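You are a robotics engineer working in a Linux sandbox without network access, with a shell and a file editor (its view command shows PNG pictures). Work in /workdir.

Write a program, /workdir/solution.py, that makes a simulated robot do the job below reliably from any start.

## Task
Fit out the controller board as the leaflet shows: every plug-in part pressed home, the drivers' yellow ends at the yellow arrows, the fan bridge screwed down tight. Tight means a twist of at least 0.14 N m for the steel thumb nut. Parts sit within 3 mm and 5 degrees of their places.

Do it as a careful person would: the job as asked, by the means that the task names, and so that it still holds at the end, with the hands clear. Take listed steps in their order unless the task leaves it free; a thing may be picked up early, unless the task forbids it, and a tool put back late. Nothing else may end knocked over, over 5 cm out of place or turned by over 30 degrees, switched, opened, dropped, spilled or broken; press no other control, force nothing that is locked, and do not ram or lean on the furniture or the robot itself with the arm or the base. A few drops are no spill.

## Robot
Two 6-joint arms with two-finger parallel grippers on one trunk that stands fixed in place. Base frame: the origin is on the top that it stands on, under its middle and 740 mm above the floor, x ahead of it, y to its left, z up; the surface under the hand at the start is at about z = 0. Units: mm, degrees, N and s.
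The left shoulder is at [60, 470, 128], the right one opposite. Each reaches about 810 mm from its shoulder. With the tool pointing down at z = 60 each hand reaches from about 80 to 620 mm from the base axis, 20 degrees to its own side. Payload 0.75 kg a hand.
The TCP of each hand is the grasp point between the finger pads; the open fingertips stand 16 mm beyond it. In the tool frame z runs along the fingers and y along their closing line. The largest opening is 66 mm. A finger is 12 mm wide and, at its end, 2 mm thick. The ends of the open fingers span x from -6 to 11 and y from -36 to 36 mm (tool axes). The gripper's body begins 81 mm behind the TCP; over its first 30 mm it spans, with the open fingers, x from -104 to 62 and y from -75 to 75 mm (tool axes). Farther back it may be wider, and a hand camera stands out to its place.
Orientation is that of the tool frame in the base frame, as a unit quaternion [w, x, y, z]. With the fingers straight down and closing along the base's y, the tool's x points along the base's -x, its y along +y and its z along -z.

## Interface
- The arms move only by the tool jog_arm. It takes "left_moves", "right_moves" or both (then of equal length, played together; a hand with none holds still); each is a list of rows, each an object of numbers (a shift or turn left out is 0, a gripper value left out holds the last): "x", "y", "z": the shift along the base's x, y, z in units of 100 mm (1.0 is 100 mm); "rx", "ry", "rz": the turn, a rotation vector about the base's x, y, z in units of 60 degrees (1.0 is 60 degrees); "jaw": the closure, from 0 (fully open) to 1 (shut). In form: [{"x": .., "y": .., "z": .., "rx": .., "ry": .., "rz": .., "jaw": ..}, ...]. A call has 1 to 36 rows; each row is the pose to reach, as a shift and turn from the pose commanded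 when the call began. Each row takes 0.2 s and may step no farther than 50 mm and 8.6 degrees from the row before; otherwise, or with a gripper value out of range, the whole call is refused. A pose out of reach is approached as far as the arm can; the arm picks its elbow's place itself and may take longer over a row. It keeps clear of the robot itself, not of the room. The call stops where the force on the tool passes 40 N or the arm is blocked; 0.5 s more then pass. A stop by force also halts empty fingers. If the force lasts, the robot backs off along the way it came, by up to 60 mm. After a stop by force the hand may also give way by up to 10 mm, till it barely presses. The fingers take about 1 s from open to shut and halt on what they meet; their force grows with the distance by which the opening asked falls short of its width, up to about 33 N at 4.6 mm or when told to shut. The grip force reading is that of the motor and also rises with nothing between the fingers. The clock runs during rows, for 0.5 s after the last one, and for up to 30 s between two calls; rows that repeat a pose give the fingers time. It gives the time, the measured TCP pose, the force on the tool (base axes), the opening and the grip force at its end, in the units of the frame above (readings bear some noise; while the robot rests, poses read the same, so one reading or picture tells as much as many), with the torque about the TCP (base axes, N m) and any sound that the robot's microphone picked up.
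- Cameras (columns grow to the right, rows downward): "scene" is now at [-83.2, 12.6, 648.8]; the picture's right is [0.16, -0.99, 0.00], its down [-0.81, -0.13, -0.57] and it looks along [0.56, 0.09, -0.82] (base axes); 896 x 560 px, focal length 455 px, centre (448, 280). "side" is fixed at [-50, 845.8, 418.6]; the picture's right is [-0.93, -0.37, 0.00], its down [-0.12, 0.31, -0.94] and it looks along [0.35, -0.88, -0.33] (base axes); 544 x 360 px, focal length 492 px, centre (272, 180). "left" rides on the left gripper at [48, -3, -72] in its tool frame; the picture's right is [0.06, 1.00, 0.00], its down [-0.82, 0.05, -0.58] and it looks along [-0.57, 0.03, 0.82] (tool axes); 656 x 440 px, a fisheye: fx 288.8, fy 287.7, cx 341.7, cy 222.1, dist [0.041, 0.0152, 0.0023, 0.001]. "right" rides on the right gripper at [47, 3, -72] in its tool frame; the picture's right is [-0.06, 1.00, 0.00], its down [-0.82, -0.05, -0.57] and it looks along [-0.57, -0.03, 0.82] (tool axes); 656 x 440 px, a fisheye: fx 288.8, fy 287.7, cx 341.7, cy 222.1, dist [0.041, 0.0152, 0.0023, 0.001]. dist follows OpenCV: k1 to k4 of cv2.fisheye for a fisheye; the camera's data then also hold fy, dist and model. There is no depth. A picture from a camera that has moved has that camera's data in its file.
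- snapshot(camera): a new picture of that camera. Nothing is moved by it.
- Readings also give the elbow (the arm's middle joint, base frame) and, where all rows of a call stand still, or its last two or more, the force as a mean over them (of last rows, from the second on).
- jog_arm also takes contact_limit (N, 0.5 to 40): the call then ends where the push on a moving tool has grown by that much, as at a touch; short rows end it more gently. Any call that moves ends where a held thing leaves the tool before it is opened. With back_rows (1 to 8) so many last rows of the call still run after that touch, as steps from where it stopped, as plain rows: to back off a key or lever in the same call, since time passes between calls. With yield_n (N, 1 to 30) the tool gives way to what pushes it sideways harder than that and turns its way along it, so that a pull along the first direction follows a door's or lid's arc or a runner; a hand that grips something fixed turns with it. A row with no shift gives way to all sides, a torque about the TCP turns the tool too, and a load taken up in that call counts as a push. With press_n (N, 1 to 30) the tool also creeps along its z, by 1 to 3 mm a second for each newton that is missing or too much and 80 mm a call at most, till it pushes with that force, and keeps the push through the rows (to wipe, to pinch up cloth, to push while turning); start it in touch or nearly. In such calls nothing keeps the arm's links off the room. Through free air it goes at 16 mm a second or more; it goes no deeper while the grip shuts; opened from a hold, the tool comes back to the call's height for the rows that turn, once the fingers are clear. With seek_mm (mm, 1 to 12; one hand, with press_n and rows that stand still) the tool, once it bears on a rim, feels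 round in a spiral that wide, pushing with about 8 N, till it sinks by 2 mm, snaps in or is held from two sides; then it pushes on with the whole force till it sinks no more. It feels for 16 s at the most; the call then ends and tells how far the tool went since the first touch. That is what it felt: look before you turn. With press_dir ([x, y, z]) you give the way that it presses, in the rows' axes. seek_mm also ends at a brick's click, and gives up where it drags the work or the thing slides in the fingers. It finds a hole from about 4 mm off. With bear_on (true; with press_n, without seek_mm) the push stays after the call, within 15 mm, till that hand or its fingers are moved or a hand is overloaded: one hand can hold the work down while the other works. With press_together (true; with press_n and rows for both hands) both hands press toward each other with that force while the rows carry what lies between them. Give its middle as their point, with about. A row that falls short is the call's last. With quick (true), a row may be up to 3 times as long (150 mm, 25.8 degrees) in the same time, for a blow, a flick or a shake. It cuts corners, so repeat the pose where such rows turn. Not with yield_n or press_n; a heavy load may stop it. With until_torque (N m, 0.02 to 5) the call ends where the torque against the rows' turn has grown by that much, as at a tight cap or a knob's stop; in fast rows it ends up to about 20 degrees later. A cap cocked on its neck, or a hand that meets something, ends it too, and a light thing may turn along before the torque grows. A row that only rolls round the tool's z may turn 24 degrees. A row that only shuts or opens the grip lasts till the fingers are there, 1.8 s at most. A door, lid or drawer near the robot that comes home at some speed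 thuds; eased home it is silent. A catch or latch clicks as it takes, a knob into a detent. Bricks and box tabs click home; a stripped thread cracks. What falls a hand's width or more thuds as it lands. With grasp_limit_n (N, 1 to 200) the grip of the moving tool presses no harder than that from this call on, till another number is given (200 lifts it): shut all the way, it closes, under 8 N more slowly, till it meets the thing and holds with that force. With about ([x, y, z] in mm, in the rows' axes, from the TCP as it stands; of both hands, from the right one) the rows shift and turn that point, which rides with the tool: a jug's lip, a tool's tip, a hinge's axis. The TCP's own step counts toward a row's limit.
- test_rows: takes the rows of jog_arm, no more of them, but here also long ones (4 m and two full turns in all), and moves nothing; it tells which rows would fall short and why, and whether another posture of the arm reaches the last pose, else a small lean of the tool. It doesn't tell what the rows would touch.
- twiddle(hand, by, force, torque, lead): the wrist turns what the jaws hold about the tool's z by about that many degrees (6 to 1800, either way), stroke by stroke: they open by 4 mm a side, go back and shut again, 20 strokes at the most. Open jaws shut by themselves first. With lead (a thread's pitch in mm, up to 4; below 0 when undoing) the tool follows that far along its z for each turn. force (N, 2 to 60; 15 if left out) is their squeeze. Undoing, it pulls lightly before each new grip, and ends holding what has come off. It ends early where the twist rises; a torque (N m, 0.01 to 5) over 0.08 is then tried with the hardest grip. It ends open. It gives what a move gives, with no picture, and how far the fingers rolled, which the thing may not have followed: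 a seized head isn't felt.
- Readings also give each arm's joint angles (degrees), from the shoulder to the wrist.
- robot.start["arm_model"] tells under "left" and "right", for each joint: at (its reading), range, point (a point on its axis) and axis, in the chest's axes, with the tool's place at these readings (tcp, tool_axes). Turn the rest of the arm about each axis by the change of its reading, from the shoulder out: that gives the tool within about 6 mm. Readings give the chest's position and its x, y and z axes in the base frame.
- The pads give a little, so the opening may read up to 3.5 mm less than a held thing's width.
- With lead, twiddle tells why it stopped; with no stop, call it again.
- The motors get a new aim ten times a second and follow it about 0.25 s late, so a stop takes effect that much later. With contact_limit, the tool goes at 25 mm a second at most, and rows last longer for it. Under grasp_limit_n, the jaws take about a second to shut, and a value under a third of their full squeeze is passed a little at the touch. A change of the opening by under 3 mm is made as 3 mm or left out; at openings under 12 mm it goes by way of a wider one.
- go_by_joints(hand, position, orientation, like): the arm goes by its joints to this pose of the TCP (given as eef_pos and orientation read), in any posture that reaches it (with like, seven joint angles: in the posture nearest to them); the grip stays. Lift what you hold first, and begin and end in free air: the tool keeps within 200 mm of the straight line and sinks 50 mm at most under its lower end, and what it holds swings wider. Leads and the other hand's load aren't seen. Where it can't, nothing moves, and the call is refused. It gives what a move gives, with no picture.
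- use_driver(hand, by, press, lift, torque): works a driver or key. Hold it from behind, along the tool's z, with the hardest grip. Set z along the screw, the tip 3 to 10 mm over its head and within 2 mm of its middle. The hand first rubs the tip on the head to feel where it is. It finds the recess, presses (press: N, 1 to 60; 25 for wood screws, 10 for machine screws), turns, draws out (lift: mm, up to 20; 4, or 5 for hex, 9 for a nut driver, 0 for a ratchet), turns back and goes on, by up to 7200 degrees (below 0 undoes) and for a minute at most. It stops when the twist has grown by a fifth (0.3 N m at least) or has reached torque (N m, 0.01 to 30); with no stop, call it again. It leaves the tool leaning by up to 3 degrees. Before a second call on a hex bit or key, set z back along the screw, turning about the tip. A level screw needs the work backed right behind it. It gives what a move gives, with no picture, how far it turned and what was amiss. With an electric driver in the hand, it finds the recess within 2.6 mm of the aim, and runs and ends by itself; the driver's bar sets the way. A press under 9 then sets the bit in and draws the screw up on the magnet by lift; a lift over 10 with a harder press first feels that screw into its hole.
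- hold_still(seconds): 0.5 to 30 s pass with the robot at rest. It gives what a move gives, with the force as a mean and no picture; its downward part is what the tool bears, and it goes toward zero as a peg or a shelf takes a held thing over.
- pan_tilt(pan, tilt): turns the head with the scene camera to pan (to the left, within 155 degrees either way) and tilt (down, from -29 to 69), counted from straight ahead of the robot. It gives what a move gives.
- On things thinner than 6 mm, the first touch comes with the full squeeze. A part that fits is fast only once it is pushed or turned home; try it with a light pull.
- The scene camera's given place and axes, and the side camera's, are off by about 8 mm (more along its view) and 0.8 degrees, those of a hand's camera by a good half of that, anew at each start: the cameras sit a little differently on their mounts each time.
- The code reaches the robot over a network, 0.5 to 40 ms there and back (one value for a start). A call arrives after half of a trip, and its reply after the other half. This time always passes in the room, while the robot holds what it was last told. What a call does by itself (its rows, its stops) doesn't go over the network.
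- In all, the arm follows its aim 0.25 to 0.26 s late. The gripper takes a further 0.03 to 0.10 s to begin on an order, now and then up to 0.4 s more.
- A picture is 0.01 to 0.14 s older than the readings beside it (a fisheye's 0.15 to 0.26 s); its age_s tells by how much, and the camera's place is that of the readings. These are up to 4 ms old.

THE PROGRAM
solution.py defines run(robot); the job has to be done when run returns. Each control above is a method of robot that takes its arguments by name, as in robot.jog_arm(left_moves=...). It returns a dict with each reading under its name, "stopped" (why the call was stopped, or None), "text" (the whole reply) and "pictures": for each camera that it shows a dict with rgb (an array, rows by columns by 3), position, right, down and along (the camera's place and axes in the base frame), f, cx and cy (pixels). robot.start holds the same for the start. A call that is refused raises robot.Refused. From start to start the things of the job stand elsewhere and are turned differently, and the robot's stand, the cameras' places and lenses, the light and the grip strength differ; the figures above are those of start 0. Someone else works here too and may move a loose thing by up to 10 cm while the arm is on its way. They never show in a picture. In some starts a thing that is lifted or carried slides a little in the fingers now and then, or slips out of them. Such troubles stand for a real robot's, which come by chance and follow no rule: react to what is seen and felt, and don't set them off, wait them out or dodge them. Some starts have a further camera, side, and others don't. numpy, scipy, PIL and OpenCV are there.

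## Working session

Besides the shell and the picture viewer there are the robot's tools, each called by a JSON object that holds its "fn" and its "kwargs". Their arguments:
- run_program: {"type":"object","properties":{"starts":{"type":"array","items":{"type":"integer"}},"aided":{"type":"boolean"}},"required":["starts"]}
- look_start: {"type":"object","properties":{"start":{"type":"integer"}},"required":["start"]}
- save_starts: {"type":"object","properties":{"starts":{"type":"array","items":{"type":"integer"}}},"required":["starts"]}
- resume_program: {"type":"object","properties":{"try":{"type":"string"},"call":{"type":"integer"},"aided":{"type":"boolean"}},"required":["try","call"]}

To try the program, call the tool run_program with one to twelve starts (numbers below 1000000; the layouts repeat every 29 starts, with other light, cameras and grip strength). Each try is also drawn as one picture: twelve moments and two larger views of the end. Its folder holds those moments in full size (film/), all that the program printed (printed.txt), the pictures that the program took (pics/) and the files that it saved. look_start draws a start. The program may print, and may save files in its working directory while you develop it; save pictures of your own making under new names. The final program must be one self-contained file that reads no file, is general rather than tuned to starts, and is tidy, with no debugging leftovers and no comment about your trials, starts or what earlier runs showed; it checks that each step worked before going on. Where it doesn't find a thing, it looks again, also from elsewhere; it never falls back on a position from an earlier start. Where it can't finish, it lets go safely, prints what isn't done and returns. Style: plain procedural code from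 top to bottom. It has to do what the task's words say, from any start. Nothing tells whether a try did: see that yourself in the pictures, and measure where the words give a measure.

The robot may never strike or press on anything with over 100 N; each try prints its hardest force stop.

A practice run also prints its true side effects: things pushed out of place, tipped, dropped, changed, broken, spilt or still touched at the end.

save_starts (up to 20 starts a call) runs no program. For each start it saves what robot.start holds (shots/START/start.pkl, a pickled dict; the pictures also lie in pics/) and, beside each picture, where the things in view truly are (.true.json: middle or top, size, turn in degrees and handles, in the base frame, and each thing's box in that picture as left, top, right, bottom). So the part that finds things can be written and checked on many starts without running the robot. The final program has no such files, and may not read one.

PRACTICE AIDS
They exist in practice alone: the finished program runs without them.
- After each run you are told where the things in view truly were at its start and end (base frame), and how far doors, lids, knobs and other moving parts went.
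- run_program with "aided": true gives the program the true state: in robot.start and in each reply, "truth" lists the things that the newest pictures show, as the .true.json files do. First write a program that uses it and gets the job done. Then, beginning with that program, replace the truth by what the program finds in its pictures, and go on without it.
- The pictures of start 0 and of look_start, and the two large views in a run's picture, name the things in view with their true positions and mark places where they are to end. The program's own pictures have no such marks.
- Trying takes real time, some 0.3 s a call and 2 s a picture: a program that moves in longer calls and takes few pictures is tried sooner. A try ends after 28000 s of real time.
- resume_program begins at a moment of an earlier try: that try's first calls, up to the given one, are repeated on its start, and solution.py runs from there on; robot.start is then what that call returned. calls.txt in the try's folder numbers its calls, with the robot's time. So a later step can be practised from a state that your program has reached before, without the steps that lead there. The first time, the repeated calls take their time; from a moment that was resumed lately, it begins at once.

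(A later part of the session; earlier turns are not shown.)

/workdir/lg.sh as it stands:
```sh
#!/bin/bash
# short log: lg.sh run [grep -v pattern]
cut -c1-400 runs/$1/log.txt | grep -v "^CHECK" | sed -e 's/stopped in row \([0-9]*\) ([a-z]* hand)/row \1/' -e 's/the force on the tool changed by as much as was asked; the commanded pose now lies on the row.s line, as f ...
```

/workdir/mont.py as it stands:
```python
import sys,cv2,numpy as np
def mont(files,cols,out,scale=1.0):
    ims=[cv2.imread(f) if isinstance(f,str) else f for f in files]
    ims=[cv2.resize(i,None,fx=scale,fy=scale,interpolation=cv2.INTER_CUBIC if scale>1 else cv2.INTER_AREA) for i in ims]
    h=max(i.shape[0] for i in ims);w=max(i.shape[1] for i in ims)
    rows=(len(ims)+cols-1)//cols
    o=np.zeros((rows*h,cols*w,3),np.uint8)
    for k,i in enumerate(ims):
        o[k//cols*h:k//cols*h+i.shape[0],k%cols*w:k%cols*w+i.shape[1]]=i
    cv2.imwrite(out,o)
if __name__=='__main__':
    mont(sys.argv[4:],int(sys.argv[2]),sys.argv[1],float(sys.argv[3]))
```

{"fn": "run_program", "kwargs": {"starts": [0,1,3,4,5,6,7,8,9,10], "aided": true}}

```text
start 0: the program ran to its end; ended at 706 s after 462 calls; force stops 1, the hardest at 42 N; side effects: none; picture: runs/026_start0/film.png
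truly, at the start (base frame, mm): fan bridge middle [429.0, 150.0, 23.0], turned -89.0 degrees; stepper driver middle [298.0, 346.0, 14.0], turned -98.0 degrees; stepper driver middle [275.0, 280.0, 8.0], turned -161.0 degrees; stepper driver middle [380.0, 398.0, 12.0], turned 53.0 degrees; stepper driver middle [369.0, 265.0, 12.0], turned -160.0 degrees; red fuse middle [90.0, 152.0, 3.0], turned -57.0 degrees; blue fuse middle [235.0, -28.0, 3.0], turned -123.0 degrees; grey relay middle [196.0, 174.0, 12.0], turned 133.0 degrees; memory stick middle [349.0, -62.0, 28.0], turned -74.0 degrees; green terminal plug middle [192.0, 109.0, 6.0], turned 38.0 degrees; orange terminal plug middle [85.0, 38.0, 6.0], turned -32.0 degrees; black terminal plug middle [384.0, 23.0, 11.0], turned 121.0 degrees; steel thumb nut middle [209.0, 351.0, 13.0], turned -161.0 degrees; steel thumb nut middle [383.0, 322.0, 7.0], turned -32.0 degrees; driver holder middle [290.0, 348.0, 6.0], turned -90.0 degrees; red scrap tray middle [295.0, 472.0, 12.0], turned -90.0 degrees
truly, at the end (base frame, mm): fan bridge middle [429.0, 150.0, 23.0], turned -89.0 degrees; stepper driver middle [298.0, 346.0, 14.0], turned -98.0 degrees; stepper driver middle [275.0, 280.0, 8.0], turned -161.0 degrees; stepper driver middle [380.0, 398.0, 12.0], turned 53.0 degrees; stepper driver middle [369.0, 265.0, 12.0], turned -160.0 degrees; red fuse middle [90.0, 152.0, 3.0], turned -57.0 degrees; blue fuse middle [279.0, 196.0, 25.0], turned 90.0 degrees; grey relay middle [158.0, 37.0, 8.0], turned 30.0 degrees; memory stick middle [349.0, -62.0, 28.0], turned -74.0 degrees; green terminal plug middle [192.0, 109.0, 6.0], turned 38.0 degrees; orange terminal plug middle [85.0, 38.0, 6.0], turned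 -32.0 degrees; black terminal plug middle [384.0, 23.0, 11.0], turned 121.0 degrees; steel thumb nut middle [209.0, 351.0, 13.0], turned -161.0 degrees; steel thumb nut middle [383.0, 322.0, 7.0], turned -32.0 degrees; plug holder middle [364.0, -31.0, 8.0], turned -74.0 degrees; yellow towel middle [247.0, -194.0, 19.0], its own corners [[304.0, -247.0, 1.0], [344.0, -173.0, 1.0], [125.0, -161.0, 1.0], [178.0, -324.0, 1.0]], 27% lying open
10

start 1: the program ran to its end; ended at 667 s after 471 calls; force stops 1, the hardest at 51 N; side effects: none; picture: runs/026_start1/film.png
truly, at the start (base frame, mm): fan bridge middle [422.0, 173.0, 23.0], turned 85.0 degrees; stepper driver middle [316.0, 340.0, 14.0], turned -158.0 degrees; stepper driver middle [97.0, 223.0, 12.0], turned 127.0 degrees; stepper driver middle [395.0, 363.0, 12.0], turned -7.0 degrees; stepper driver middle [344.0, 292.0, 12.0], turned -91.0 degrees; red fuse middle [423.0, 31.0, 3.0], turned -165.0 degrees; blue fuse middle [164.0, 169.0, 3.0], turned 81.0 degrees; grey relay middle [408.0, -65.0, 8.0], turned -76.0 degrees; memory stick middle [268.0, -34.0, 28.0], turned -90.0 degrees; green terminal plug middle [312.0, 56.0, 6.0], turned -74.0 degrees; orange terminal plug middle [244.0, 20.0, 12.0], turned -7.0 degrees; black terminal plug middle [368.0, 23.0, 11.0], turned -94.0 degrees; steel thumb nut middle [476.0, 336.0, 7.0], turned -36.0 degrees; steel thumb nut middle [277.0, 300.0, 13.0], turned 25.0 degrees; red scrap tray middle [295.0, 472.0, 12.0], turned -90.0 degrees; driver holder middle [290.0, 348.0, 6.0], turned -90.0 degrees
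truly, at the end (base frame, mm): fan bridge middle [422.0, 173.0, 23.0], turned 85.0 degrees; stepper driver middle [316.0, 340.0, 14.0], turned -158.0 degrees; stepper driver middle [97.0, 223.0, 12.0], turned 127.0 degrees; stepper driver middle [395.0, 363.0, 12.0], turned -7.0 degrees; stepper driver middle [344.0, 292.0, 12.0], turned -91.0 degrees; red fuse middle [279.0, 240.0, 25.0], turned -90.0 degrees; blue fuse middle [164.0, 169.0, 3.0], turned 81.0 degrees; grey relay middle [408.0, -65.0, 8.0], turned -76.0 degrees; memory stick middle [266.0, -34.0, 28.0], turned -90.0 degrees; green terminal plug middle [312.0, 56.0, 6.0], turned -74.0 degrees; orange terminal plug middle [241.0, 170.0, 25.0], turned 91.0 degrees; black terminal plug middle [241.0, 115.0, 25.0], turned 89.0 degrees; steel thumb nut middle [476.0, 336.0, 7.0], turned -36.0 degrees; steel thumb nut middle [277.0, 300.0, 13.0], turned 25.0 degrees; driver holder middle [290.0, 348.0, 6.0], turned -90.0 degrees; red scrap tray middle [295.0, 472.0, 12.0], turned -90.0 degrees
111

start 3: the program ran to its end; ended at 914 s after 703 calls; force stops 1, the hardest at 40 N; side effects: none; picture: runs/026_start3/film.png
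truly, at the start (base frame, mm): fan bridge middle [443.0, 157.0, 23.0], turned -82.0 degrees; stepper driver middle [290.0, 374.0, 18.0], turned -90.0 degrees; stepper driver middle [299.0, 289.0, 10.0], turned -99.0 degrees; stepper driver middle [340.0, 374.0, 18.0], turned -90.0 degrees; stepper driver middle [486.0, 304.0, 12.0], turned -42.0 degrees; red fuse middle [366.0, 197.0, 3.0], turned 78.0 degrees; blue fuse middle [243.0, -64.0, 5.0], turned 21.0 degrees; grey relay middle [167.0, 233.0, 8.0], turned -173.0 degrees; memory stick middle [169.0, -55.0, 28.0], turned -74.0 degrees; green terminal plug middle [97.0, -21.0, 12.0], turned 92.0 degrees; orange terminal plug middle [217.0, -17.0, 12.0], turned -175.0 degrees; black terminal plug middle [246.0, 36.0, 11.0], turned -77.0 degrees; steel thumb nut middle [369.0, 240.0, 7.0], turned 40.0 degrees; steel thumb nut middle [89.0, 272.0, 7.0], turned 99.0 degrees; driver holder middle [290.0, 348.0, 6.0], turned -90.0 degrees; red scrap tray middle [295.0, 472.0, 12.0], turned -90.0 degrees
truly, at the end (base frame, mm): fan bridge middle [443.0, 157.0, 23.0], turned -82.0 degrees; stepper driver middle [290.0, 374.0, 18.0], turned -90.0 degrees; stepper driver middle [299.0, 289.0, 10.0], turned -99.0 degrees; stepper driver middle [340.0, 374.0, 18.0], turned -90.0 degrees; stepper driver middle [486.0, 304.0, 12.0], turned -42.0 degrees; red fuse middle [366.0, 197.0, 3.0], turned 78.0 degrees; blue fuse middle [243.0, -64.0, 5.0], turned 21.0 degrees; grey relay middle [304.0, 141.0, 28.0], turned 95.0 degrees; memory stick middle [169.0, -55.0, 28.0], turned -74.0 degrees; green terminal plug middle [97.0, -21.0, 12.0], turned 92.0 degrees; orange terminal plug middle [217.0, -17.0, 12.0], turned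 -175.0 degrees; black terminal plug middle [246.0, 36.0, 11.0], turned -77.0 degrees; steel thumb nut middle [369.0, 240.0, 7.0], turned 40.0 degrees; steel thumb nut middle [89.0, 272.0, 7.0], turned 99.0 degrees; driver holder middle [290.0, 348.0, 6.0], turned -90.0 degrees; red scrap tray middle [295.0, 472.0, 12.0], turned -90.0 degrees
0

start 4: the program ran to its end; ended at 709 s after 503 calls; force stops 0; side effects: none; picture: runs/026_start4/film.png
truly, at the start (base frame, mm): fan bridge middle [399.0, 69.0, 19.0], turned 99.0 degrees; stepper driver middle [300.0, 348.0, 14.0], turned -92.0 degrees; stepper driver middle [247.0, 300.0, 14.0], turned 170.0 degrees; stepper driver middle [381.0, 362.0, 12.0], turned -22.0 degrees; stepper driver middle [419.0, 312.0, 12.0], turned 87.0 degrees; red fuse middle [146.0, 330.0, 3.0], turned 146.0 degrees; blue fuse middle [182.0, 218.0, 3.0], turned 121.0 degrees; grey relay middle [223.0, 51.0, 9.0], turned 179.0 degrees; memory stick middle [268.0, -34.0, 28.0], turned -90.0 degrees; green terminal plug middle [318.0, 56.0, 7.0], turned 9.0 degrees; orange terminal plug middle [300.0, -65.0, 10.0], turned 28.0 degrees; black terminal plug middle [414.0, -52.0, 5.0], turned 13.0 degrees; steel thumb nut middle [74.0, 254.0, 7.0], turned -135.0 degrees; steel thumb nut middle [124.0, 125.0, 7.0], turned 44.0 degrees; black thumb nut middle [280.0, 630.0, 94.0], turned -90.0 degrees; motor pinion middle [280.0, 595.0, 60.0], turned to 0.0 degrees (shut 0.0, open 360.0)
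truly, at the end (base frame, mm): fan bridge middle [399.0, 69.0, 19.0], turned 99.0 degrees; stepper driver middle [300.0, 348.0, 14.0], turned -92.0 degrees; stepper driver middle [247.0, 300.0, 14.0], turned 170.0 degrees; stepper driver middle [381.0, 362.0, 12.0], turned -22.0 degrees; stepper driver middle [419.0, 312.0, 12.0], turned 87.0 degrees; red fuse middle [279.0, 240.0, 25.0], turned 90.0 degrees; blue fuse middle [182.0, 218.0, 3.0], turned 121.0 degrees; grey relay middle [223.0, 51.0, 9.0], turned 178.0 degrees; memory stick middle [279.0, 100.0, 35.0], turned -91.0 degrees; green terminal plug middle [241.0, 225.0, 25.0], turned -90.0 degrees; orange terminal plug middle [300.0, -66.0, 10.0], turned 28.0 degrees; black terminal plug middle [414.0, -52.0, 5.0], turned 13.0 degrees; steel thumb nut middle [74.0, 254.0, 7.0], turned -135.0 degrees; steel thumb nut middle [124.0, 125.0, 7.0], turned 44.0 degrees; driver holder middle [290.0, 348.0, 6.0], turned -90.0 degrees; red scrap tray middle [295.0, 472.0, 12.0], turned -90.0 degrees
truly, parts that move: motor pinion turns from 0 (shut) to 360 (open) degrees: 0 at the start, 0 to 0 on the way, 0 at the end
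111

start 5: the program ran to its end; ended at 1009 s after 753 calls; force stops 0; side effects: none; picture: runs/026_start5/film.png
truly, at the start (base frame, mm): fan bridge middle [460.0, 165.0, 23.0], turned -99.0 degrees; stepper driver middle [227.0, 372.0, 18.0], turned -85.0 degrees; stepper driver middle [170.0, 298.0, 14.0], turned -52.0 degrees; stepper driver middle [478.0, 347.0, 12.0], turned 15.0 degrees; stepper driver middle [309.0, 315.0, 14.0], turned 58.0 degrees; red fuse middle [182.0, -30.0, 3.0], turned 163.0 degrees; blue fuse middle [386.0, 263.0, 3.0], turned 136.0 degrees; grey relay middle [441.0, -4.0, 24.0], turned -4.0 degrees; memory stick middle [343.0, -25.0, 28.0], turned -94.0 degrees; green terminal plug middle [197.0, 98.0, 6.0], turned -35.0 degrees; orange terminal plug middle [392.0, 0.0, 12.0], turned 79.0 degrees; black terminal plug middle [447.0, 41.0, 11.0], turned 58.0 degrees; steel thumb nut middle [130.0, 197.0, 7.0], turned -54.0 degrees; steel thumb nut middle [403.0, 339.0, 7.0], turned 177.0 degrees; yellow towel middle [247.0, -194.0, 19.0], its own corners [[304.0, -247.0, 1.0], [344.0, -173.0, 1.0], [125.0, -161.0, 1.0], [178.0, -324.0, 1.0]], 27% lying open; driver holder middle [229.0, 346.0, 6.0], turned -85.0 degrees
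truly, at the end (base frame, mm): fan bridge middle [460.0, 160.0, 28.0], turned -97.0 degrees; stepper driver middle [227.0, 372.0, 18.0], turned -85.0 degrees; stepper driver middle [170.0, 298.0, 14.0], turned -52.0 degrees; stepper driver middle [478.0, 347.0, 12.0], turned 15.0 degrees; stepper driver middle [309.0, 315.0, 14.0], turned 58.0 degrees; red fuse middle [182.0, -30.0, 3.0], turned 163.0 degrees; blue fuse middle [386.0, 263.0, 3.0], turned 136.0 degrees; grey relay middle [414.0, 98.0, 40.0], turned 63.0 degrees; memory stick middle [256.0, 50.0, 4.0], turned -114.0 degrees; green terminal plug middle [197.0, 98.0, 6.0], turned -35.0 degrees; orange terminal plug middle [241.0, 170.0, 25.0], turned -89.0 degrees; black terminal plug middle [305.0, 97.0, 18.0], turned -117.0 degrees; steel thumb nut middle [130.0, 197.0, 7.0], turned -54.0 degrees; steel thumb nut middle [403.0, 339.0, 7.0], turned 177.0 degrees; red scrap tray middle [295.0, 472.0, 12.0], turned -90.0 degrees; driver holder middle [229.0, 346.0, 6.0], turned -85.0 degrees
10

start 6: the program ran to its end; ended at 791 s after 619 calls; force stops 0; side effects: none; picture: runs/026_start6/film.png
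truly, at the start (base frame, mm): fan bridge middle [397.0, 148.0, 22.0], turned -110.0 degrees; stepper driver middle [202.0, 389.0, 13.0], turned -162.0 degrees; stepper driver middle [165.0, 205.0, 12.0], turned 179.0 degrees; stepper driver middle [356.0, 352.0, 14.0], turned -162.0 degrees; stepper driver middle [374.0, 292.0, 11.0], turned -85.0 degrees; red fuse middle [417.0, -91.0, 3.0], turned -101.0 degrees; blue fuse middle [200.0, -84.0, 3.0], turned -177.0 degrees; grey relay middle [155.0, 53.0, 8.0], turned 176.0 degrees; memory stick middle [268.0, -34.0, 28.0], turned -90.0 degrees; green terminal plug middle [302.0, 55.0, 6.0], turned -105.0 degrees; orange terminal plug middle [266.0, -81.0, 6.0], turned -128.0 degrees; black terminal plug middle [348.0, -39.0, 11.0], turned 102.0 degrees; steel thumb nut middle [145.0, 188.0, 7.0], turned -176.0 degrees; steel thumb nut middle [107.0, 44.0, 7.0], turned 75.0 degrees; plug holder middle [290.0, -8.0, 8.0], turned -90.0 degrees; yellow towel middle [247.0, -194.0, 19.0], its own corners [[304.0, -247.0, 1.0], [344.0, -173.0, 1.0], [125.0, -161.0, 1.0], [178.0, -324.0, 1.0]], 27% lying open
truly, at the end (base frame, mm): fan bridge middle [397.0, 148.0, 22.0], turned -110.0 degrees; stepper driver middle [202.0, 389.0, 13.0], turned -162.0 degrees; stepper driver middle [165.0, 205.0, 12.0], turned 179.0 degrees; stepper driver middle [356.0, 352.0, 14.0], turned -162.0 degrees; stepper driver middle [374.0, 292.0, 11.0], turned -85.0 degrees; red fuse middle [417.0, -91.0, 3.0], turned -101.0 degrees; blue fuse middle [200.0, -84.0, 3.0], turned -177.0 degrees; grey relay middle [155.0, 53.0, 8.0], turned 176.0 degrees; memory stick middle [268.0, -34.0, 28.0], turned -90.0 degrees; green terminal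 plug middle [302.0, 55.0, 6.0], turned -105.0 degrees; orange terminal plug middle [266.0, -81.0, 6.0], turned -128.0 degrees; black terminal plug middle [241.0, 115.0, 25.0], turned 92.0 degrees; steel thumb nut middle [145.0, 188.0, 7.0], turned -176.0 degrees; steel thumb nut middle [107.0, 44.0, 7.0], turned 75.0 degrees; plug holder middle [290.0, -8.0, 8.0], turned -90.0 degrees; yellow towel middle [247.0, -194.0, 19.0], its own corners [[304.0, -247.0, 1.0], [344.0, -173.0, 1.0], [125.0, -161.0, 1.0], [178.0, -324.0, 1.0]], 27% lying open
000

start 7: the program ran to its end; ended at 719 s after 521 calls; force stops 1, the hardest at 41 N; side effects: none; picture: runs/026_start7/film.png
truly, at the start (base frame, mm): fan bridge middle [446.0, 249.0, 23.0], turned -96.0 degrees; stepper driver middle [330.0, 365.0, 14.0], turned -19.0 degrees; stepper driver middle [324.0, 296.0, 12.0], turned 35.0 degrees; stepper driver middle [390.0, 373.0, 12.0], turned 12.0 degrees; stepper driver middle [369.0, 268.0, 8.0], turned 179.0 degrees; red fuse middle [384.0, 202.0, 3.0], turned -17.0 degrees; blue fuse middle [146.0, 196.0, 3.0], turned 11.0 degrees; grey relay middle [431.0, -35.0, 8.0], turned 1.0 degrees; memory stick middle [268.0, -34.0, 28.0], turned -90.0 degrees; green terminal plug middle [315.0, 48.0, 10.0], turned 71.0 degrees; orange terminal plug middle [289.0, -93.0, 6.0], turned -63.0 degrees; black terminal plug middle [485.0, 7.0, 5.0], turned 12.0 degrees; steel thumb nut middle [368.0, 162.0, 11.0], turned 140.0 degrees; steel thumb nut middle [128.0, 70.0, 7.0], turned 26.0 degrees; driver holder middle [301.0, 353.0, 6.0], turned -87.0 degrees; red scrap tray middle [295.0, 472.0, 12.0], turned -90.0 degrees
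truly, at the end (base frame, mm): fan bridge middle [446.0, 249.0, 23.0], turned -96.0 degrees; stepper driver middle [137.0, -46.0, 12.0], turned -2.0 degrees; stepper driver middle [324.0, 296.0, 12.0], turned 35.0 degrees; stepper driver middle [321.0, 218.0, 28.0], turned -90.0 degrees; stepper driver middle [323.0, 186.0, 30.0], turned -90.0 degrees; red fuse middle [384.0, 202.0, 3.0], turned -17.0 degrees; blue fuse middle [146.0, 196.0, 3.0], turned 11.0 degrees; grey relay middle [431.0, -35.0, 8.0], turned 1.0 degrees; memory stick middle [268.0, -34.0, 28.0], turned -90.0 degrees; green terminal plug middle [315.0, 48.0, 10.0], turned 71.0 degrees; orange terminal plug middle [289.0, -93.0, 6.0], turned -63.0 degrees; black terminal plug middle [485.0, 7.0, 5.0], turned 12.0 degrees; steel thumb nut middle [368.0, 162.0, 11.0], turned 140.0 degrees; steel thumb nut middle [128.0, 70.0, 7.0], turned 26.0 degrees; driver holder middle [301.0, 353.0, 6.0], turned -87.0 degrees; red scrap tray middle [295.0, 472.0, 12.0], turned -90.0 degrees
10

start 8: the program ran to its end; ended at 861 s after 516 calls; force stops 0; side effects: none; picture: runs/026_start8/film.png
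truly, at the start (base frame, mm): fan bridge middle [404.0, 206.0, 22.0], turned 90.0 degrees; stepper driver middle [288.0, 364.0, 18.0], turned -99.0 degrees; stepper driver middle [218.0, 283.0, 8.0], turned 91.0 degrees; stepper driver middle [338.0, 356.0, 18.0], turned -99.0 degrees; stepper driver middle [373.0, 323.0, 12.0], turned -14.0 degrees; red fuse middle [115.0, -49.0, 3.0], turned -112.0 degrees; blue fuse middle [126.0, 114.0, 3.0], turned -155.0 degrees; grey relay middle [117.0, 186.0, 8.0], turned 112.0 degrees; memory stick middle [268.0, -34.0, 28.0], turned -90.0 degrees; green terminal plug middle [215.0, -3.0, 12.0], turned 125.0 degrees; orange terminal plug middle [284.0, -86.0, 6.0], turned 145.0 degrees; black terminal plug middle [359.0, 39.0, 11.0], turned 115.0 degrees; steel thumb nut middle [134.0, 296.0, 7.0], turned 168.0 degrees; steel thumb nut middle [192.0, 171.0, 8.0], turned 110.0 degrees; driver holder middle [284.0, 339.0, 6.0], turned -99.0 degrees; yellow towel middle [247.0, -194.0, 19.0], its own corners [[304.0, -247.0, 1.0], [344.0, -173.0, 1.0], [125.0, -161.0, 1.0], [178.0, -324.0, 1.0]], 27% lying open
truly, at the end (base frame, mm): fan bridge middle [321.0, 170.0, 59.0], turned 90.0 degrees; stepper driver middle [288.0, 364.0, 18.0], turned -99.0 degrees; stepper driver middle [218.0, 283.0, 8.0], turned 91.0 degrees; stepper driver middle [338.0, 356.0, 18.0], turned -99.0 degrees; stepper driver middle [373.0, 323.0, 12.0], turned -13.0 degrees; red fuse middle [115.0, -49.0, 3.0], turned -112.0 degrees; blue fuse middle [126.0, 114.0, 3.0], turned -155.0 degrees; grey relay middle [117.0, 186.0, 8.0], turned 112.0 degrees; memory stick middle [268.0, -34.0, 28.0], turned -90.0 degrees; green terminal plug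 middle [215.0, -3.0, 12.0], turned 125.0 degrees; orange terminal plug middle [284.0, -86.0, 6.0], turned 145.0 degrees; black terminal plug middle [359.0, 39.0, 11.0], turned 115.0 degrees; steel thumb nut middle [321.0, 90.0, 60.0], turned -19.0 degrees; steel thumb nut middle [321.0, 250.0, 61.0], turned 167.0 degrees; driver holder middle [284.0, 339.0, 6.0], turned -99.0 degrees; red scrap tray middle [295.0, 472.0, 12.0], turned -90.0 degrees
111

start 9: the program ran to its end; ended at 672 s after 409 calls; force stops 0; side effects: none; picture: runs/026_start9/film.png
truly, at the start (base frame, mm): fan bridge middle [462.0, 158.0, 23.0], turned -85.0 degrees; stepper driver middle [290.0, 374.0, 18.0], turned -90.0 degrees; stepper driver middle [286.0, 287.0, 10.0], turned -90.0 degrees; stepper driver middle [365.0, 353.0, 14.0], turned -46.0 degrees; stepper driver middle [428.0, 303.0, 12.0], turned 12.0 degrees; red fuse middle [295.0, -25.0, 9.0], turned 85.0 degrees; blue fuse middle [481.0, -52.0, 3.0], turned -76.0 degrees; grey relay middle [375.0, 232.0, 8.0], turned -164.0 degrees; memory stick middle [275.0, -25.0, 28.0], turned -96.0 degrees; green terminal plug middle [345.0, 35.0, 12.0], turned 1.0 degrees; orange terminal plug middle [135.0, -76.0, 6.0], turned -134.0 degrees; black terminal plug middle [325.0, -97.0, 5.0], turned -164.0 degrees; steel thumb nut middle [140.0, 343.0, 7.0], turned 107.0 degrees; steel thumb nut middle [163.0, 289.0, 7.0], turned -104.0 degrees; driver holder middle [290.0, 348.0, 6.0], turned -90.0 degrees; red scrap tray middle [295.0, 472.0, 12.0], turned -90.0 degrees
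truly, at the end (base frame, mm): fan bridge middle [321.0, 171.0, 59.0], turned -90.0 degrees; stepper driver middle [290.0, 374.0, 18.0], turned -90.0 degrees; stepper driver middle [286.0, 287.0, 10.0], turned -90.0 degrees; stepper driver middle [365.0, 353.0, 14.0], turned -46.0 degrees; stepper driver middle [428.0, 303.0, 12.0], turned 12.0 degrees; red fuse middle [295.0, -25.0, 9.0], turned 85.0 degrees; blue fuse middle [481.0, -52.0, 3.0], turned -76.0 degrees; grey relay middle [375.0, 232.0, 8.0], turned -164.0 degrees; memory stick middle [275.0, -25.0, 28.0], turned -96.0 degrees; green terminal plug middle [345.0, 35.0, 12.0], turned 1.0 degrees; orange terminal plug middle [135.0, -76.0, 6.0], turned -134.0 degrees; black terminal plug middle [325.0, -97.0, 5.0], turned -164.0 degrees; steel thumb nut middle [321.0, 90.0, 60.0], turned 66.0 degrees; steel thumb nut middle [321.0, 250.0, 61.0], turned -3.0 degrees; driver holder middle [290.0, 348.0, 6.0], turned -90.0 degrees; red scrap tray middle [295.0, 472.0, 12.0], turned -90.0 degrees
111

start 10: the program ran to its end; ended at 372 s after 560 calls; force stops 0; side effects: ctl driver is still touched; picture: runs/026_start10/film.png
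truly, at the start (base frame, mm): fan bridge middle [381.0, 166.0, 14.0], turned -89.0 degrees; stepper driver middle [250.0, 360.0, 14.0], turned -116.0 degrees; stepper driver middle [258.0, 318.0, 14.0], turned -170.0 degrees; stepper driver middle [340.0, 374.0, 18.0], turned -90.0 degrees; stepper driver middle [361.0, 282.0, 8.0], turned 90.0 degrees; red fuse middle [75.0, 264.0, 3.0], turned 91.0 degrees; blue fuse middle [422.0, 6.0, 3.0], turned -95.0 degrees; grey relay middle [206.0, -13.0, 14.0], turned 21.0 degrees; memory stick middle [268.0, -34.0, 28.0], turned -90.0 degrees; green terminal plug middle [163.0, 46.0, 6.0], turned 115.0 degrees; orange terminal plug middle [109.0, 21.0, 6.0], turned -89.0 degrees; black terminal plug middle [319.0, -3.0, 11.0], turned -3.0 degrees; steel thumb nut middle [440.0, 279.0, 7.0], turned 101.0 degrees; steel thumb nut middle [124.0, 134.0, 7.0], turned -8.0 degrees; black thumb nut middle [280.0, 630.0, 94.0], turned -90.0 degrees; extruder cover middle [280.0, 620.0, 84.0], turned -90.0 degrees
truly, at the end (base frame, mm): fan bridge middle [381.0, 166.0, 14.0], turned -89.0 degrees; stepper driver middle [189.0, 203.0, 529.0], turned 80.0 degrees; stepper driver middle [257.0, 318.0, 14.0], turned -170.0 degrees; stepper driver middle [321.0, 122.0, 28.0], turned -90.0 degrees; stepper driver middle [361.0, 282.0, 8.0], turned 90.0 degrees; red fuse middle [75.0, 264.0, 3.0], turned 91.0 degrees; blue fuse middle [422.0, 6.0, 3.0], turned -95.0 degrees; grey relay middle [206.0, -13.0, 14.0], turned 21.0 degrees; memory stick middle [268.0, -34.0, 28.0], turned -90.0 degrees; green terminal plug middle [163.0, 46.0, 6.0], turned 115.0 degrees; orange terminal plug middle [109.0, 21.0, 6.0], turned -89.0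 degrees; black terminal plug middle [319.0, -3.0, 11.0], turned -3.0 degrees; steel thumb nut middle [440.0, 279.0, 7.0], turned 101.0 degrees; steel thumb nut middle [124.0, 134.0, 7.0], turned -8.0 degrees; yellow towel middle [247.0, -194.0, 19.0], its own corners [[304.0, -247.0, 1.0], [344.0, -173.0, 1.0], [125.0, -161.0, 1.0], [178.0, -324.0, 1.0]], 27% lying open
100
```

```bash
cd /workdir; F="lined\|lowered\|reach \|at grip\|stock\|eased\|press 5\|seek \[\|push 10\|held .* met 0.[5-9]\|held .* met 1\|shut\|left true\|stop left None"; ./lg.sh 026_start0 "$F" 135
```

```text
56/62/37 === task 4 blue fuse 
95/71/38 inspect blue fuse trust 0.56 met 0.81 ok #1
95/71/39 plan right worth 1.86 hold 0.75 margin 3.0 slant 1 width 19.0 up [-1. -0. -0.01] 
119/85/41 takers 51 True 
125/88/41 takers 18 True 
125/89/42 meeting [281.01 -9.98 105.38] q [ -46. -51. 72. -49. 69. -123.] slants 46.0 52.0 worth 1.15 hold 1.00 
150/109/42 held left met 0.31 gap 3.9 moved [ 4.3 -0.2 0.3 -1.3 35.1 -0.4] fix [-0.5 0. 0.2 0.1 -0.1 0.1] #9
157/114/43 held left met 0.33 gap 3.9 moved [-3.6 -0.1 0.4 0.5 47.7 -0.9] fix [-0.4 0.2 -0.2 -0.2 -0. 0.1] #10
185/122/43 sought [0.19 2.47 8.23] 
186/124/43 held left met 0.43 gap 3.9 moved [-0.8 0. -0.3 0.5 35.2 -0.1] fix [-0.1 0.2 -0.2 -0.1 -0.2 -0.1] #11
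194/130/43 held left met 0.49 gap 3.9 moved [-1.2 0.2 0.3 0.5 34.7 0.1] fix [-0.2 0. -0. -0.1 -0.1 -0.1] #12
207/137/43 push 20 [0.35 0.31 3.54] F [0.6, -6.3, 26.4] gap 3.9 
225/150/44 stop left row 10: the force on the tool passed its limit at 42 N (the readings are from after the stop); the commanded pose 
226/151/44 press 30 [0.01 2.17 4.89] F [0.6, 1.9, 2.9] 
240/163/45 inspect blue fuse trust 0.03 met 0.38 ok #13
324/227/73 inspect blue fuse trust 0.07 met 0.55 ok #14
324/227/74 plan left worth 2.54 hold 1.00 margin 3.0 slant 20 width 4.8 up [0.02 0.35 0.94] 
342/240/75 held left met 0.35 gap 3.9 moved [-0.4 0.1 -0.3 0.6 -6.4 -0.3] fix [-0.4 0.4 0. -0.2 -0. 0. ] #17
344/243/75 held left met 0.31 gap 3.9 moved [-0.4 -0. -0.2 -0.4 -4.5 0.4] fix [-0.3 -0. 0.2 -0. -0. -0. ] #18
352/249/76 held left met 0.47 gap 3.9 moved [-5.7 -0.1 -1. -0.8 4.1 -1.5] fix [-0.3 0.2 -0.1 0. 0.1 -0. ] #19
373/256/76 stop left row 10: SANK [2.0, -2.2, 2.6] 
374/257/76 sought [ 0.38 -5.87 0.57] 
376/259/76 held left met 0.38 gap 3.9 moved [ -9.6 -0.2 -3.1 0. -10.4 -1.8] fix [-0.1 0.3 -0.2 -0.1 0. -0. ] #20
381/263/76 held left met 0.32 gap 3.9 moved [-7.5 -0.2 -3.2 -0.6 -3.5 -0.9] fix [-0.4 0.1 -0. -0.1 -0. -0. ] #21
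402/267/76 sought [0.64 2.72 6.84] 
404/268/76 put failed 
404/269/76 held left met 0.38 gap 3.9 moved [-8. -0.1 -3.1 -0.8 -3.2 -0.7] fix [ 0.1 0.5 -0.1 -0.1 0. -0. ] #22
404/269/76 nowhere to lay down 
406/272/77 held left met 0.47 gap 3.9 moved [-1. -0. -1.2 -1. -3.2 -0.1] fix [-0.2 0. 0.5 0.1 0. -0. ] #23
428/282/77 stop left row 10: SANK [-0.4, 0.6, 1.0] 
429/283/77 sought [0.59 0.06 0.83] 
435/285/77 push 20 [ 0.1 0.04 -0.49] F [3.3, -2.9, 16.5] gap 3.9 
454/299/78 press 30 [-1.47 1.4 0.03] F [4.0, -5.9, 26.8] 
468/311/79 inspect blue fuse trust 0.09 met 0.59 ok #25
468/312/79 SEAT blue fuse aside 0.0 up 0.1 turn 0.4 true [279.0, 196.0, 25.0] yaw 90.0 tilt 0, off [-0.3 -0.2 -0.3] tilt 0 
468/312/79 done 4 blue fuse True rss 329 
468/312/79 === task 6 relay 
479/321/80 inspect relay trust 0.51 met 0.76 ok #26
479/321/82 plan left aside worth 1.25 hold 1.00 margin 3.0 slant 18 width 23.0 up [-0.95 -0.27 0.16] 
496/334/83 no way to hover left 
496/334/83 no way to hover left 
503/338/83 lay down [143.78 35.32 7.45] up [-1. 0. 0.] slant 1 [-1.08 1.39 -0.38] 
520/352/85 inspect relay trust 0.50 met 0.75 ok #30
520/352/87 plan right worth 2.25 hold 1.00 margin 3.0 slant 0 width 23.0 up [-1. 0.01 -0. ] 
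520/352/88 no way to hover right 
520/352/88 take failed 
535/361/90 inspect relay trust 0.51 met 0.76 ok #31
535/361/91 plan right worth 2.25 hold 1.00 margin 3.0 slant 1 width 23.0 up [-1. 0.01 -0. ] 
535/361/93 no way to hover right 
535/361/93 take failed 
549/370/94 inspect relay trust 0.50 met 0.75 ok #32
549/370/96 plan right worth 2.25 hold 1.00 margin 3.0 slant 1 width 23.0 up [-1. 0.01 -0. ] 
549/370/97 no way to hover right 
549/370/97 take failed 
564/379/98 inspect relay trust 0.51 met 0.76 ok #33
564/379/100 plan right worth 2.21 hold 0.96 margin 3.0 slant 1 width 23.0 up [-1. 0.01 -0.01] 
564/379/102 no way to hover right 
564/379/102 take failed 
578/388/103 inspect relay trust 0.50 met 0.75 ok #34
578/388/105 plan right worth 2.21 hold 1.00 margin 3.0 slant 15 width 23.0 up [-1. 0.01 -0. ] 
578/388/107 no way to hover right 
578/388/107 take failed 
593/397/108 inspect relay trust 0.52 met 0.77 ok #35
593/397/110 plan right worth 2.20 hold 0.99 margin 3.0 slant 15 width 23.0 up [-1. 0.01 -0. ] 
593/397/112 no way to hover right 
593/397/112 take failed 
608/406/113 inspect relay trust 0.51 met 0.76 ok #36
608/406/115 plan right worth 2.15 hold 0.94 margin 3.0 slant 15 width 23.0 up [-1. 0.01 -0. ] 
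608/406/117 no way to hover right 
608/406/117 take failed 
623/415/118 inspect relay trust 0.52 met 0.77 ok #37
623/415/120 plan right worth 2.12 hold 0.92 margin 3.0 slant 15 width 23.0 up [-1. 0.01 -0. ] 
623/415/122 no way to hover right 
623/415/122 take failed 
638/424/123 inspect relay trust 0.50 met 0.75 ok #38
638/424/125 plan right worth 2.10 hold 0.96 margin 3.0 slant 1 width 23.0 up [-1. 0.01 0. ] 
638/424/126 no way to hover right 
638/424/126 take failed 
653/433/128 inspect relay trust 0.51 met 0.76 ok #39
653/433/130 plan right worth 2.09 hold 0.92 margin 3.0 slant 15 width 23.0 up [-1. 0.01 -0. ] 
653/433/131 no way to hover right 
653/433/131 take failed 
668/442/133 inspect relay trust 0.48 met 0.73 ok #40
668/442/136 plan right worth 2.00 hold 1.00 margin 3.0 slant 1 width 23.0 up [-1. 0.01 -0. ] 
668/442/137 no way to hover right 
668/442/137 take failed 
684/451/139 inspect relay trust 0.51 met 0.76 ok #41
684/451/142 plan right worth 2.00 hold 1.00 margin 3.0 slant 1 width 23.0 up [-1. 0.01 -0. ] 
684/451/143 no way to hover right 
684/451/143 take failed 
700/460/145 inspect relay trust 0.52 met 0.77 ok #42
700/460/148 plan right worth 2.00 hold 1.00 margin 3.0 slant 1 width 23.0 up [-1. 0.01 -0. ] 
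700/460/149 no way to hover right 
700/460/149 take failed 
700/460/149 done 6 relay False rss 329 
```

```bash
cd /workdir; F="lined\|lowered\|reach \|at grip\|stock\|eased\|press 5\|seek \[\|push 10\|held .* met 0.[5-9]\|held .* met 1\|shut\|left true\|stop left None"; ./lg.sh 026_start10 "$F" 135 | head -60
```

```text
55/62/37 === task 3 driver 
93/71/38 inspect driver trust 0.44 met 0.61 ok #1
93/71/40 plan left worth 2.50 hold 1.00 margin 3.0 slant 1 width 12.7 up [ 0.01 -0. 1. ] 
146/98/42 sought [4.84 1.75 4.13] 
148/100/42 held left met 0.30 gap 11.8 moved [ 0.2 0.1 4.5 -0.2 -10.1 0.2] fix [-0.1 -0. 0.1 -0. -0. -0. ] #7
151/103/42 held left met 0.31 gap 11.8 moved [ -2.2 0.1 2.2 0.5 -12.1 -0.4] fix [-0.1 0.1 0.1 0. -0. -0. ] #8
178/111/43 sought [ 1.28 0.41 -0.1 ] 
184/113/43 push 20 [ 0.78 0.96 -0.32] F [10.7, -5.8, 15.1] gap 11.8 
202/127/43 press 30 [ 0.81 -1.47 1.48] F [7.7, -7.1, 21.2] 
215/141/45 inspect driver trust 0.42 met 0.65 ok #9
215/142/45 SEAT driver aside 0.4 up 0.6 turn 3.8 true [321.0, 122.0, 28.0] yaw -90.0 tilt 3, off [-0.6 0.2 0. ] tilt 4 
215/142/45 done 3 driver True rss 311 
215/142/45 === task 2 driver 
226/151/46 inspect driver trust 0.55 met 0.62 ok #10
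226/151/47 plan left aside worth 1.24 hold 0.95 margin 3.0 slant 6 width 13.9 up [-0. -1. -0.1] 
248/166/48 lay down [150.68 -27.26 7.6 ] up [ 0. -1. 0.] slant 6 [-0.29 0.05 1.73] 
268/182/50 inspect driver trust 0.53 met 0.61 ok #14
268/182/54 plan right worth 1.86 hold 0.64 margin 3.0 slant 9 width 20.4 up [ 0. -0.99 -0.11] 
289/195/55 takers 249 True 
289/196/56 meeting [210.97 -10.16 110.71] q [ -60. -60. 78. -33. 65. -102.] slants 29.0 77.0 worth 1.24 hold 0.99 
301/205/56 stop left row 5: CONTACT [0.5, -2.7, 0.1] 
REFUSED go_by_joints it found no way there; nothing moved
EXC Traceback (most recent call last):
 File "solution.py", line 9, in run
 try: ok=do_task(job,kind,goals)
 ~~~~~~~^^^^^^^^^^^^^^^^
 File "/workdir/src/o_run.py", line 104, in do_task
 fetch(job, kind, goals)
 ~~~~~^^^^^^^^^^^^^^^^^^
 File "/workdir/src/o_run.py", line 46, in fetch
 if not hand_over(job, fitting_grips(job, room_maps(job), kind, goals)):
 ~~~~~~~~~^^^^^^^^^^^^^^^^^^^^^^^^^^^^^^^^^^^^^^^^^^^^^^^^^^^^^^
 File "/workdir/src/m_act.py", line 203, in hand_over
 if not reach_for(job, left, part, grip, known_but(job) + fingers_at(tool_at(right), right.gap), (1.5, 0.012)):
 ~~~~~~~~~^^^^^^^^^^^^^^^^^^^^^^^^^^^^^^^^^^^^^^^^^^^^^^^^^^^^^^^^^^^^^^^^^^^^^^^^^^^^^^^^^^^^^^^^^^^^^
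 File "/workdir/src/m_act.py", line 110, in reach_for
 elif creep(job, arm, tool, 10):
 ~~~~~^^^^^^^^^^^^^^^^^^^^
 File "/workdir/src/h_move.py", line 123, in creep
 if not glide(job, arm, tool, 3, contact_limit=limit)["stopped"]:
 ~~~~~^^^^^^^^^^^^^^^^^^^^^^^^^^^^^^^^^^^^^^^^
 File "/workdir/src/h_move.py", line 116, in glide
 return drive(job, arm, line_path(arm, arm.joints, tool, step), **options)
 File "/workdir/src/h_move.py", line 87, in drive
 reply = play(job, arm, [chain(arm, aim)[0] for aim in aims], jaw, **options)
 File "/workdir/src/h_move.py", line 40, in play
 swing(job, arm, arm.joints, rest=False)
 ~~~~~^^^^^^^^^^^^^^^^^^^^^^^^^^^^^^^^^^
 File "/workdir/src/h_move.py", line 57, in swing
 reply = take_reply(job, job.robot.go_by_joints(hand=arm.hand, position=command[:3, 3].tolist(), orientation=[w, x, y, z],
 ~~~~~~~~~~~~~~~~~~~~~~^^^^^^^^^^^^^^^^^^^^^^^^^^^^^^^^^^^^^^^^^^^^^^^^^^^^^^^^^^^^^^^^^^^^^^^^^^^
 like=np.insert(arm.senses * (aim - arm.zeros), 2, 0).tolist()))
 ^^^^^^^^^^^^^^^^^^^^^^^^^^^^^^^^^^^^^^^^^^^^^^^^^^^^^^^^^^^^^^
 File "/workdir/xp.py", line 15, in f
 try: r=getattr(s.r,k)(**a)
 ~~~~~~~~~~~~~~^^^^^
 ~~~~~~~~~~~~^^
```

```bash
cd /workdir; F="lined\|lowered\|reach \|at grip\|stock\|eased\|press 5\|seek \[\|push 10\|held .* met 0.[5-9]\|held .* met 1\|shut\|left true\|stop left None\|takers\|=== task\|inspect .* met 0.[5-9].* ok"; for s in 1 3; do echo "#### $s"; ./lg.sh 026_start$s "$F" 118 | cut -d' ' -f2- | head -62; done
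```

```text
#### 1
plan right worth 1.45 hold 0.58 margin 3.0 slant 14 width 19.0 up [ 1. -0. -0.02] 
stop right row 4: CONTACT [-3.1, -4.9, -1.0] 
take failed 
plan right worth 1.20 hold 0.58 margin 3.0 slant 14 width 19.0 up [ 1. 0. -0.02] 
meeting [209.87 -9.2 113.48] q [ -55. -66. 102. -74. 47. -108.] slants 58.0 58.0 worth 1.15 hold 0.85 
held left met 0.37 gap 4.2 moved [-0.2 -0.2 2.1 0.3 2. -0.3] fix [-0.3 0.4 0.1 0.2 -0. 0. ] #11
held left met 0.45 gap 4.2 moved [-0.5 -0.2 1.8 0.3 0.9 -0.2] fix [-0.4 -0.2 -0.1 -0. 0. -0. ] #12
sought [0.17 3.14 2.99] 
held left met 0.38 gap 4.2 moved [-0.8 0.1 0.6 1.2 16.9 -0.2] fix [-0.4 -0.2 -0. -0. 0. 0. ] #13
held left met 0.40 gap 4.1 moved [-0.6 0.1 0.2 1.7 18.2 -0.3] fix [-0.1 -0.1 -0. -0.1 -0. -0. ] #14
push 20 [0.08 0.07 3.5 ] F [-1.4, -4.9, 28.1] gap 4.2 
stop left row 8: the force on the tool passed its limit at 51 N (the readings are from after the stop); the
press 30 [ 2.57 -0.56 6.95] F [1.8, -0.6, 2.9] 
SEAT red fuse aside 0.9 up 3.6 turn 22.3 true [279.0, 241.0, 29.0] yaw 90.0 tilt 23, off [-0.1 -0.4 -0.7] t
plan left worth 2.54 hold 1.00 margin 3.0 slant 22 width 4.8 up [0.01 0.37 0.93] 
held left met 0.37 gap 4.1 moved [-0.7 0.1 -0.1 -0.6 0. 0. ] fix [ 0. -0. -0.3 0.1 0.1 -0.1] #20
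held left met 0.37 gap 4.1 moved [-0.3 0. -0.9 0.4 2.3 -0. ] fix [ 0.1 0.1 0. 0.1 -0.1 -0. ] #21
sought [0.56 1.6 2.63] 
push 20 [-0.08 1.53 0.36] F [4.0, -3.6, 22.3] gap 4.1 
press 30 [-0.24 -0.21 0.62] F [3.4, 1.2, 37.1] 
SEAT red fuse aside 0.0 up 0.2 turn 0.7 true [279.0, 240.0, 25.0] yaw -90.0 tilt 0, off [-0.2 -0.2 -0.2] ti
done 5 red fuse True rss 310 
plan left aside worth 0.51 hold 0.84 margin -0.9 slant 1 width 15.0 up [ 1. -0. 0.01] 
lay down [162.9 -20. 5.85] up [1. 0. 0.] slant 15 [ 0.55 -0.9 0.57] 
plan right worth 1.88 hold 0.94 margin 3.0 slant 16 width 15.0 up [-1. -0.01 0.01] 
meeting [278.95 -9.72 109.95] q [ -50. -61. 91. -60. 48. -111.] slants 50.0 60.0 worth 1.03 hold 0.89 
stop left row 10: SANK [-0.3, 1.1, 0.8] 
sought [ 0.05 -0.78 3.33] 
push 20 [-0.47 -0.37 0.25] F [0.8, 0.7, 22.0] gap 10.9 
press 30 [-0.54 2.41 0.56] F [0.9, 4.7, 28.3] 
SEAT orange plug aside 0.0 up 0.1 turn 0.8 true [241.0, 170.0, 25.0] yaw 91.0 tilt 0, off [-0.2 -0.2 -0.1] 
done 9 orange plug True rss 310 
plan right worth 1.61 hold 0.74 margin 3.0 slant 16 width 11.8 up [-0. -1. 0.01] 
go_by_joints it found no way there; nothing moved
meeting [210.64 -10.94 149.26] q [-57. -58. 73. -38. 74. -91.] slants 39.0 78.0 worth 0.69 hold 0.71 
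held left met 0.46 gap 10.9 moved [ 1.4 0. -1.5 -0.1 -19. 0.2] fix [ 0. -0.6 -2.1 0.2 0.2 0. ] #44
sought [-0.35 -8.48 0.74] 
held left met 0.49 gap 11.0 moved [ 9.9 -0.1 -5.4 -0.2 32.2 0.3] fix [-0.2 0.1 0.3 -0. 0. 0. ] #46
push 20 [-0. 0.66 3.3 ] F [1.4, -8.8, 24.0] gap 11.0 
press 30 [ 1.24 -0.21 1.02] F [2.8, 0.5, 25.7] 
SEAT black plug aside 0.3 up 0.5 turn 2.3 true [241.0, 115.0, 25.0] yaw 89.0 tilt 0, off [-0.2 0.1 0.3] til
done 10 black plug True rss 310 
#### 3
plan right worth 2.12 hold 1.00 margin 3.0 slant 45 width 23.0 up [ 1. 0.01 -0.01] 
stop right row 6: CONTACT [0.7, 2.6, -0.2] 
meeting [209.37 -11.14 113.01] q [-51. -45. 70. -60. 89. 100.] slants 63.0 74.0 worth 1.30 hold 1.00 
held left met 0.42 gap 14.2 moved [ 2.2 0.1 -1.1 -0.5 8.4 0.2] fix [-0.2 0. -0.1 -0. 0.1 0.1] #8
held left met 0.35 gap 14.2 moved [-2.2 0.3 2.2 -0.2 -5.7 2.3] fix [-0.1 0.1 0. -0. -0. 0. ] #9
push 20 [-1.27 0.45 5.09] F [0.2, 2.2, 32.7] gap 14.2 
stop left row 10: the force on the tool passed its limit at 40 N (the readings are from after the stop); th
press 30 [ 9.04 -0.22 8.56] F [0.9, -1.2, 3.0] 
inspect relay trust -0.04 met 0.09 true [304.0, 141.0, 28.0] yaw 95.0 tilt 79, off [-6.6 4.3 -2.2] tilt 148
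done 6 relay False rss 327 
```

```bash
cd /workdir; cat > shots.py <<'EOF'
import sys,cv2,numpy as np
from mont import mont
ims=[]
for a in sys.argv[2:]:
    run,ns=a.split(':')
    for n in ns.split(','):
        im=cv2.imread(f'/workdir/runs/{run}/shots/{int(n):03d}.jpg')
        ims+=[im[:,k:k+240] for k in range(0,im.shape[1],240)]
mont(ims,int(sys.argv[1]),'/workdir/v/shots.png',1.0)
EOF
python3 shots.py 6 026_start0:4,5,6,7,8,9,10,11,12,17,18,19 026_start1:7,8,9,10,11,12,13,14,43,44,45,46; ./lg.sh 026_start0 "zzz" 140 | sed -n 8,40p | cut -d' ' -f2-
```

```text
shut 17.7 of 19.0 
held right met 0.69 gap 17.7 moved [-0.3 -0. 0.9 0.1 -1.5 0.2] fix [ 0.2 0.5 -0.4 0.2 -0.1 0. ] #4
takers 51 True 
held right met 0.77 gap 17.7 moved [ 0.1 -0.1 0.3 -0.5 4. -0.2] fix [-0.6 0.4 0.6 0. -0.2 0.1] #5
takers 18 True 
held right met 0.73 gap 17.7 moved [ 0.1 -0.1 0.3 -0.9 3.7 -0.7] fix [-0.2 -0. -0.8 0.1 0.1 0. ] #6
meeting [281.01 -9.98 105.38] q [ -46. -51. 72. -49. 69. -123.] slants 46.0 52.0 worth 1.15 hold 1.00 
reach left 11 met 0.47 [ 0.2 -0.1 0.1 0. 0.3 0.2] fix [ 0.3 -0.1 -0.2 -0.1 0.1 -0. ] #7
reach left 0 met 0.45 [-0.2 -0.6 0.8 0.1 0.1 0.1] fix [ 0.3 -0.1 -0.2 0.1 0. -0. ] #8
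at grip [ 0.02 -0.46 -0.06] gap 12.0 F [0.0, -0.5, 1.0] 
shut 4.1 of 4.8 
held left met 0.31 gap 3.9 moved [ 4.3 -0.2 0.3 -1.3 35.1 -0.4] fix [-0.5 0. 0.2 0.1 -0.1 0.1] #9
lined 10.8 [ 0.72 -0.54 -0.33] 0.1 deg 
held left met 0.33 gap 3.9 moved [-3.6 -0.1 0.4 0.5 47.7 -0.9] fix [-0.4 0.2 -0.2 -0.2 -0. 0.1] #10
lined 8.3 [ 0.48 -1.4 1.86] 0.5 deg 
lowered to 2.8 [ 0.69 -1.89 10.12] F [-4.7, 1.7, 13.7] 
stop left None [2.0, -8.9, 7.2] 
seek [] 
sought [0.19 2.47 8.23] 
held left met 0.43 gap 3.9 moved [-0.8 0. -0.3 0.5 35.2 -0.1] fix [-0.1 0.2 -0.2 -0.1 -0.2 -0.1] #11
lined 10.8 [0.4 0.12 0.05] 0.1 deg 
held left met 0.49 gap 3.9 moved [-1.2 0.2 0.3 0.5 34.7 0.1] fix [-0.2 0. -0. -0.1 -0.1 -0.1] #12
lined 8.3 [-0.16 -0.36 0.25] 0.1 deg 
lowered to 2.8 [0.84 0.62 4.38] F [0.5, -0.2, 0.4] 
push 10 [0.77 0.16 4.06] F [-0.7, 0.4, 24.1] gap 3.9 
push 20 [0.35 0.31 3.54] F [0.6, -6.3, 26.4] gap 3.9 
left true [279.0, 197.0, 29.0] yaw 89.0 tilt 20, off [-0.3 -1.2 -4.3] tilt 0 
press 5 [0.56 0.72 4.69] F [-2.0, 3.0, 24.5] 
stop left row 10: the force on the tool passed its limit at 42 N (the readings are from after the stop); the commanded pose is no
press 30 [0.01 2.17 4.89] F [0.6, 1.9, 2.9] 
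eased [0.01 2.17 4.99] F [-0.6, 0.4, 1.8] 
inspect blue fuse trust 0.03 met 0.38 ok #13
stock [('green plug', 0.56, 'ok'), ('orange plug', 0.56, 'ok'), ('red fuse', 0.54, 'ok'), ('relay', 0.51, 'ok'), ('driver', 0.49,
```

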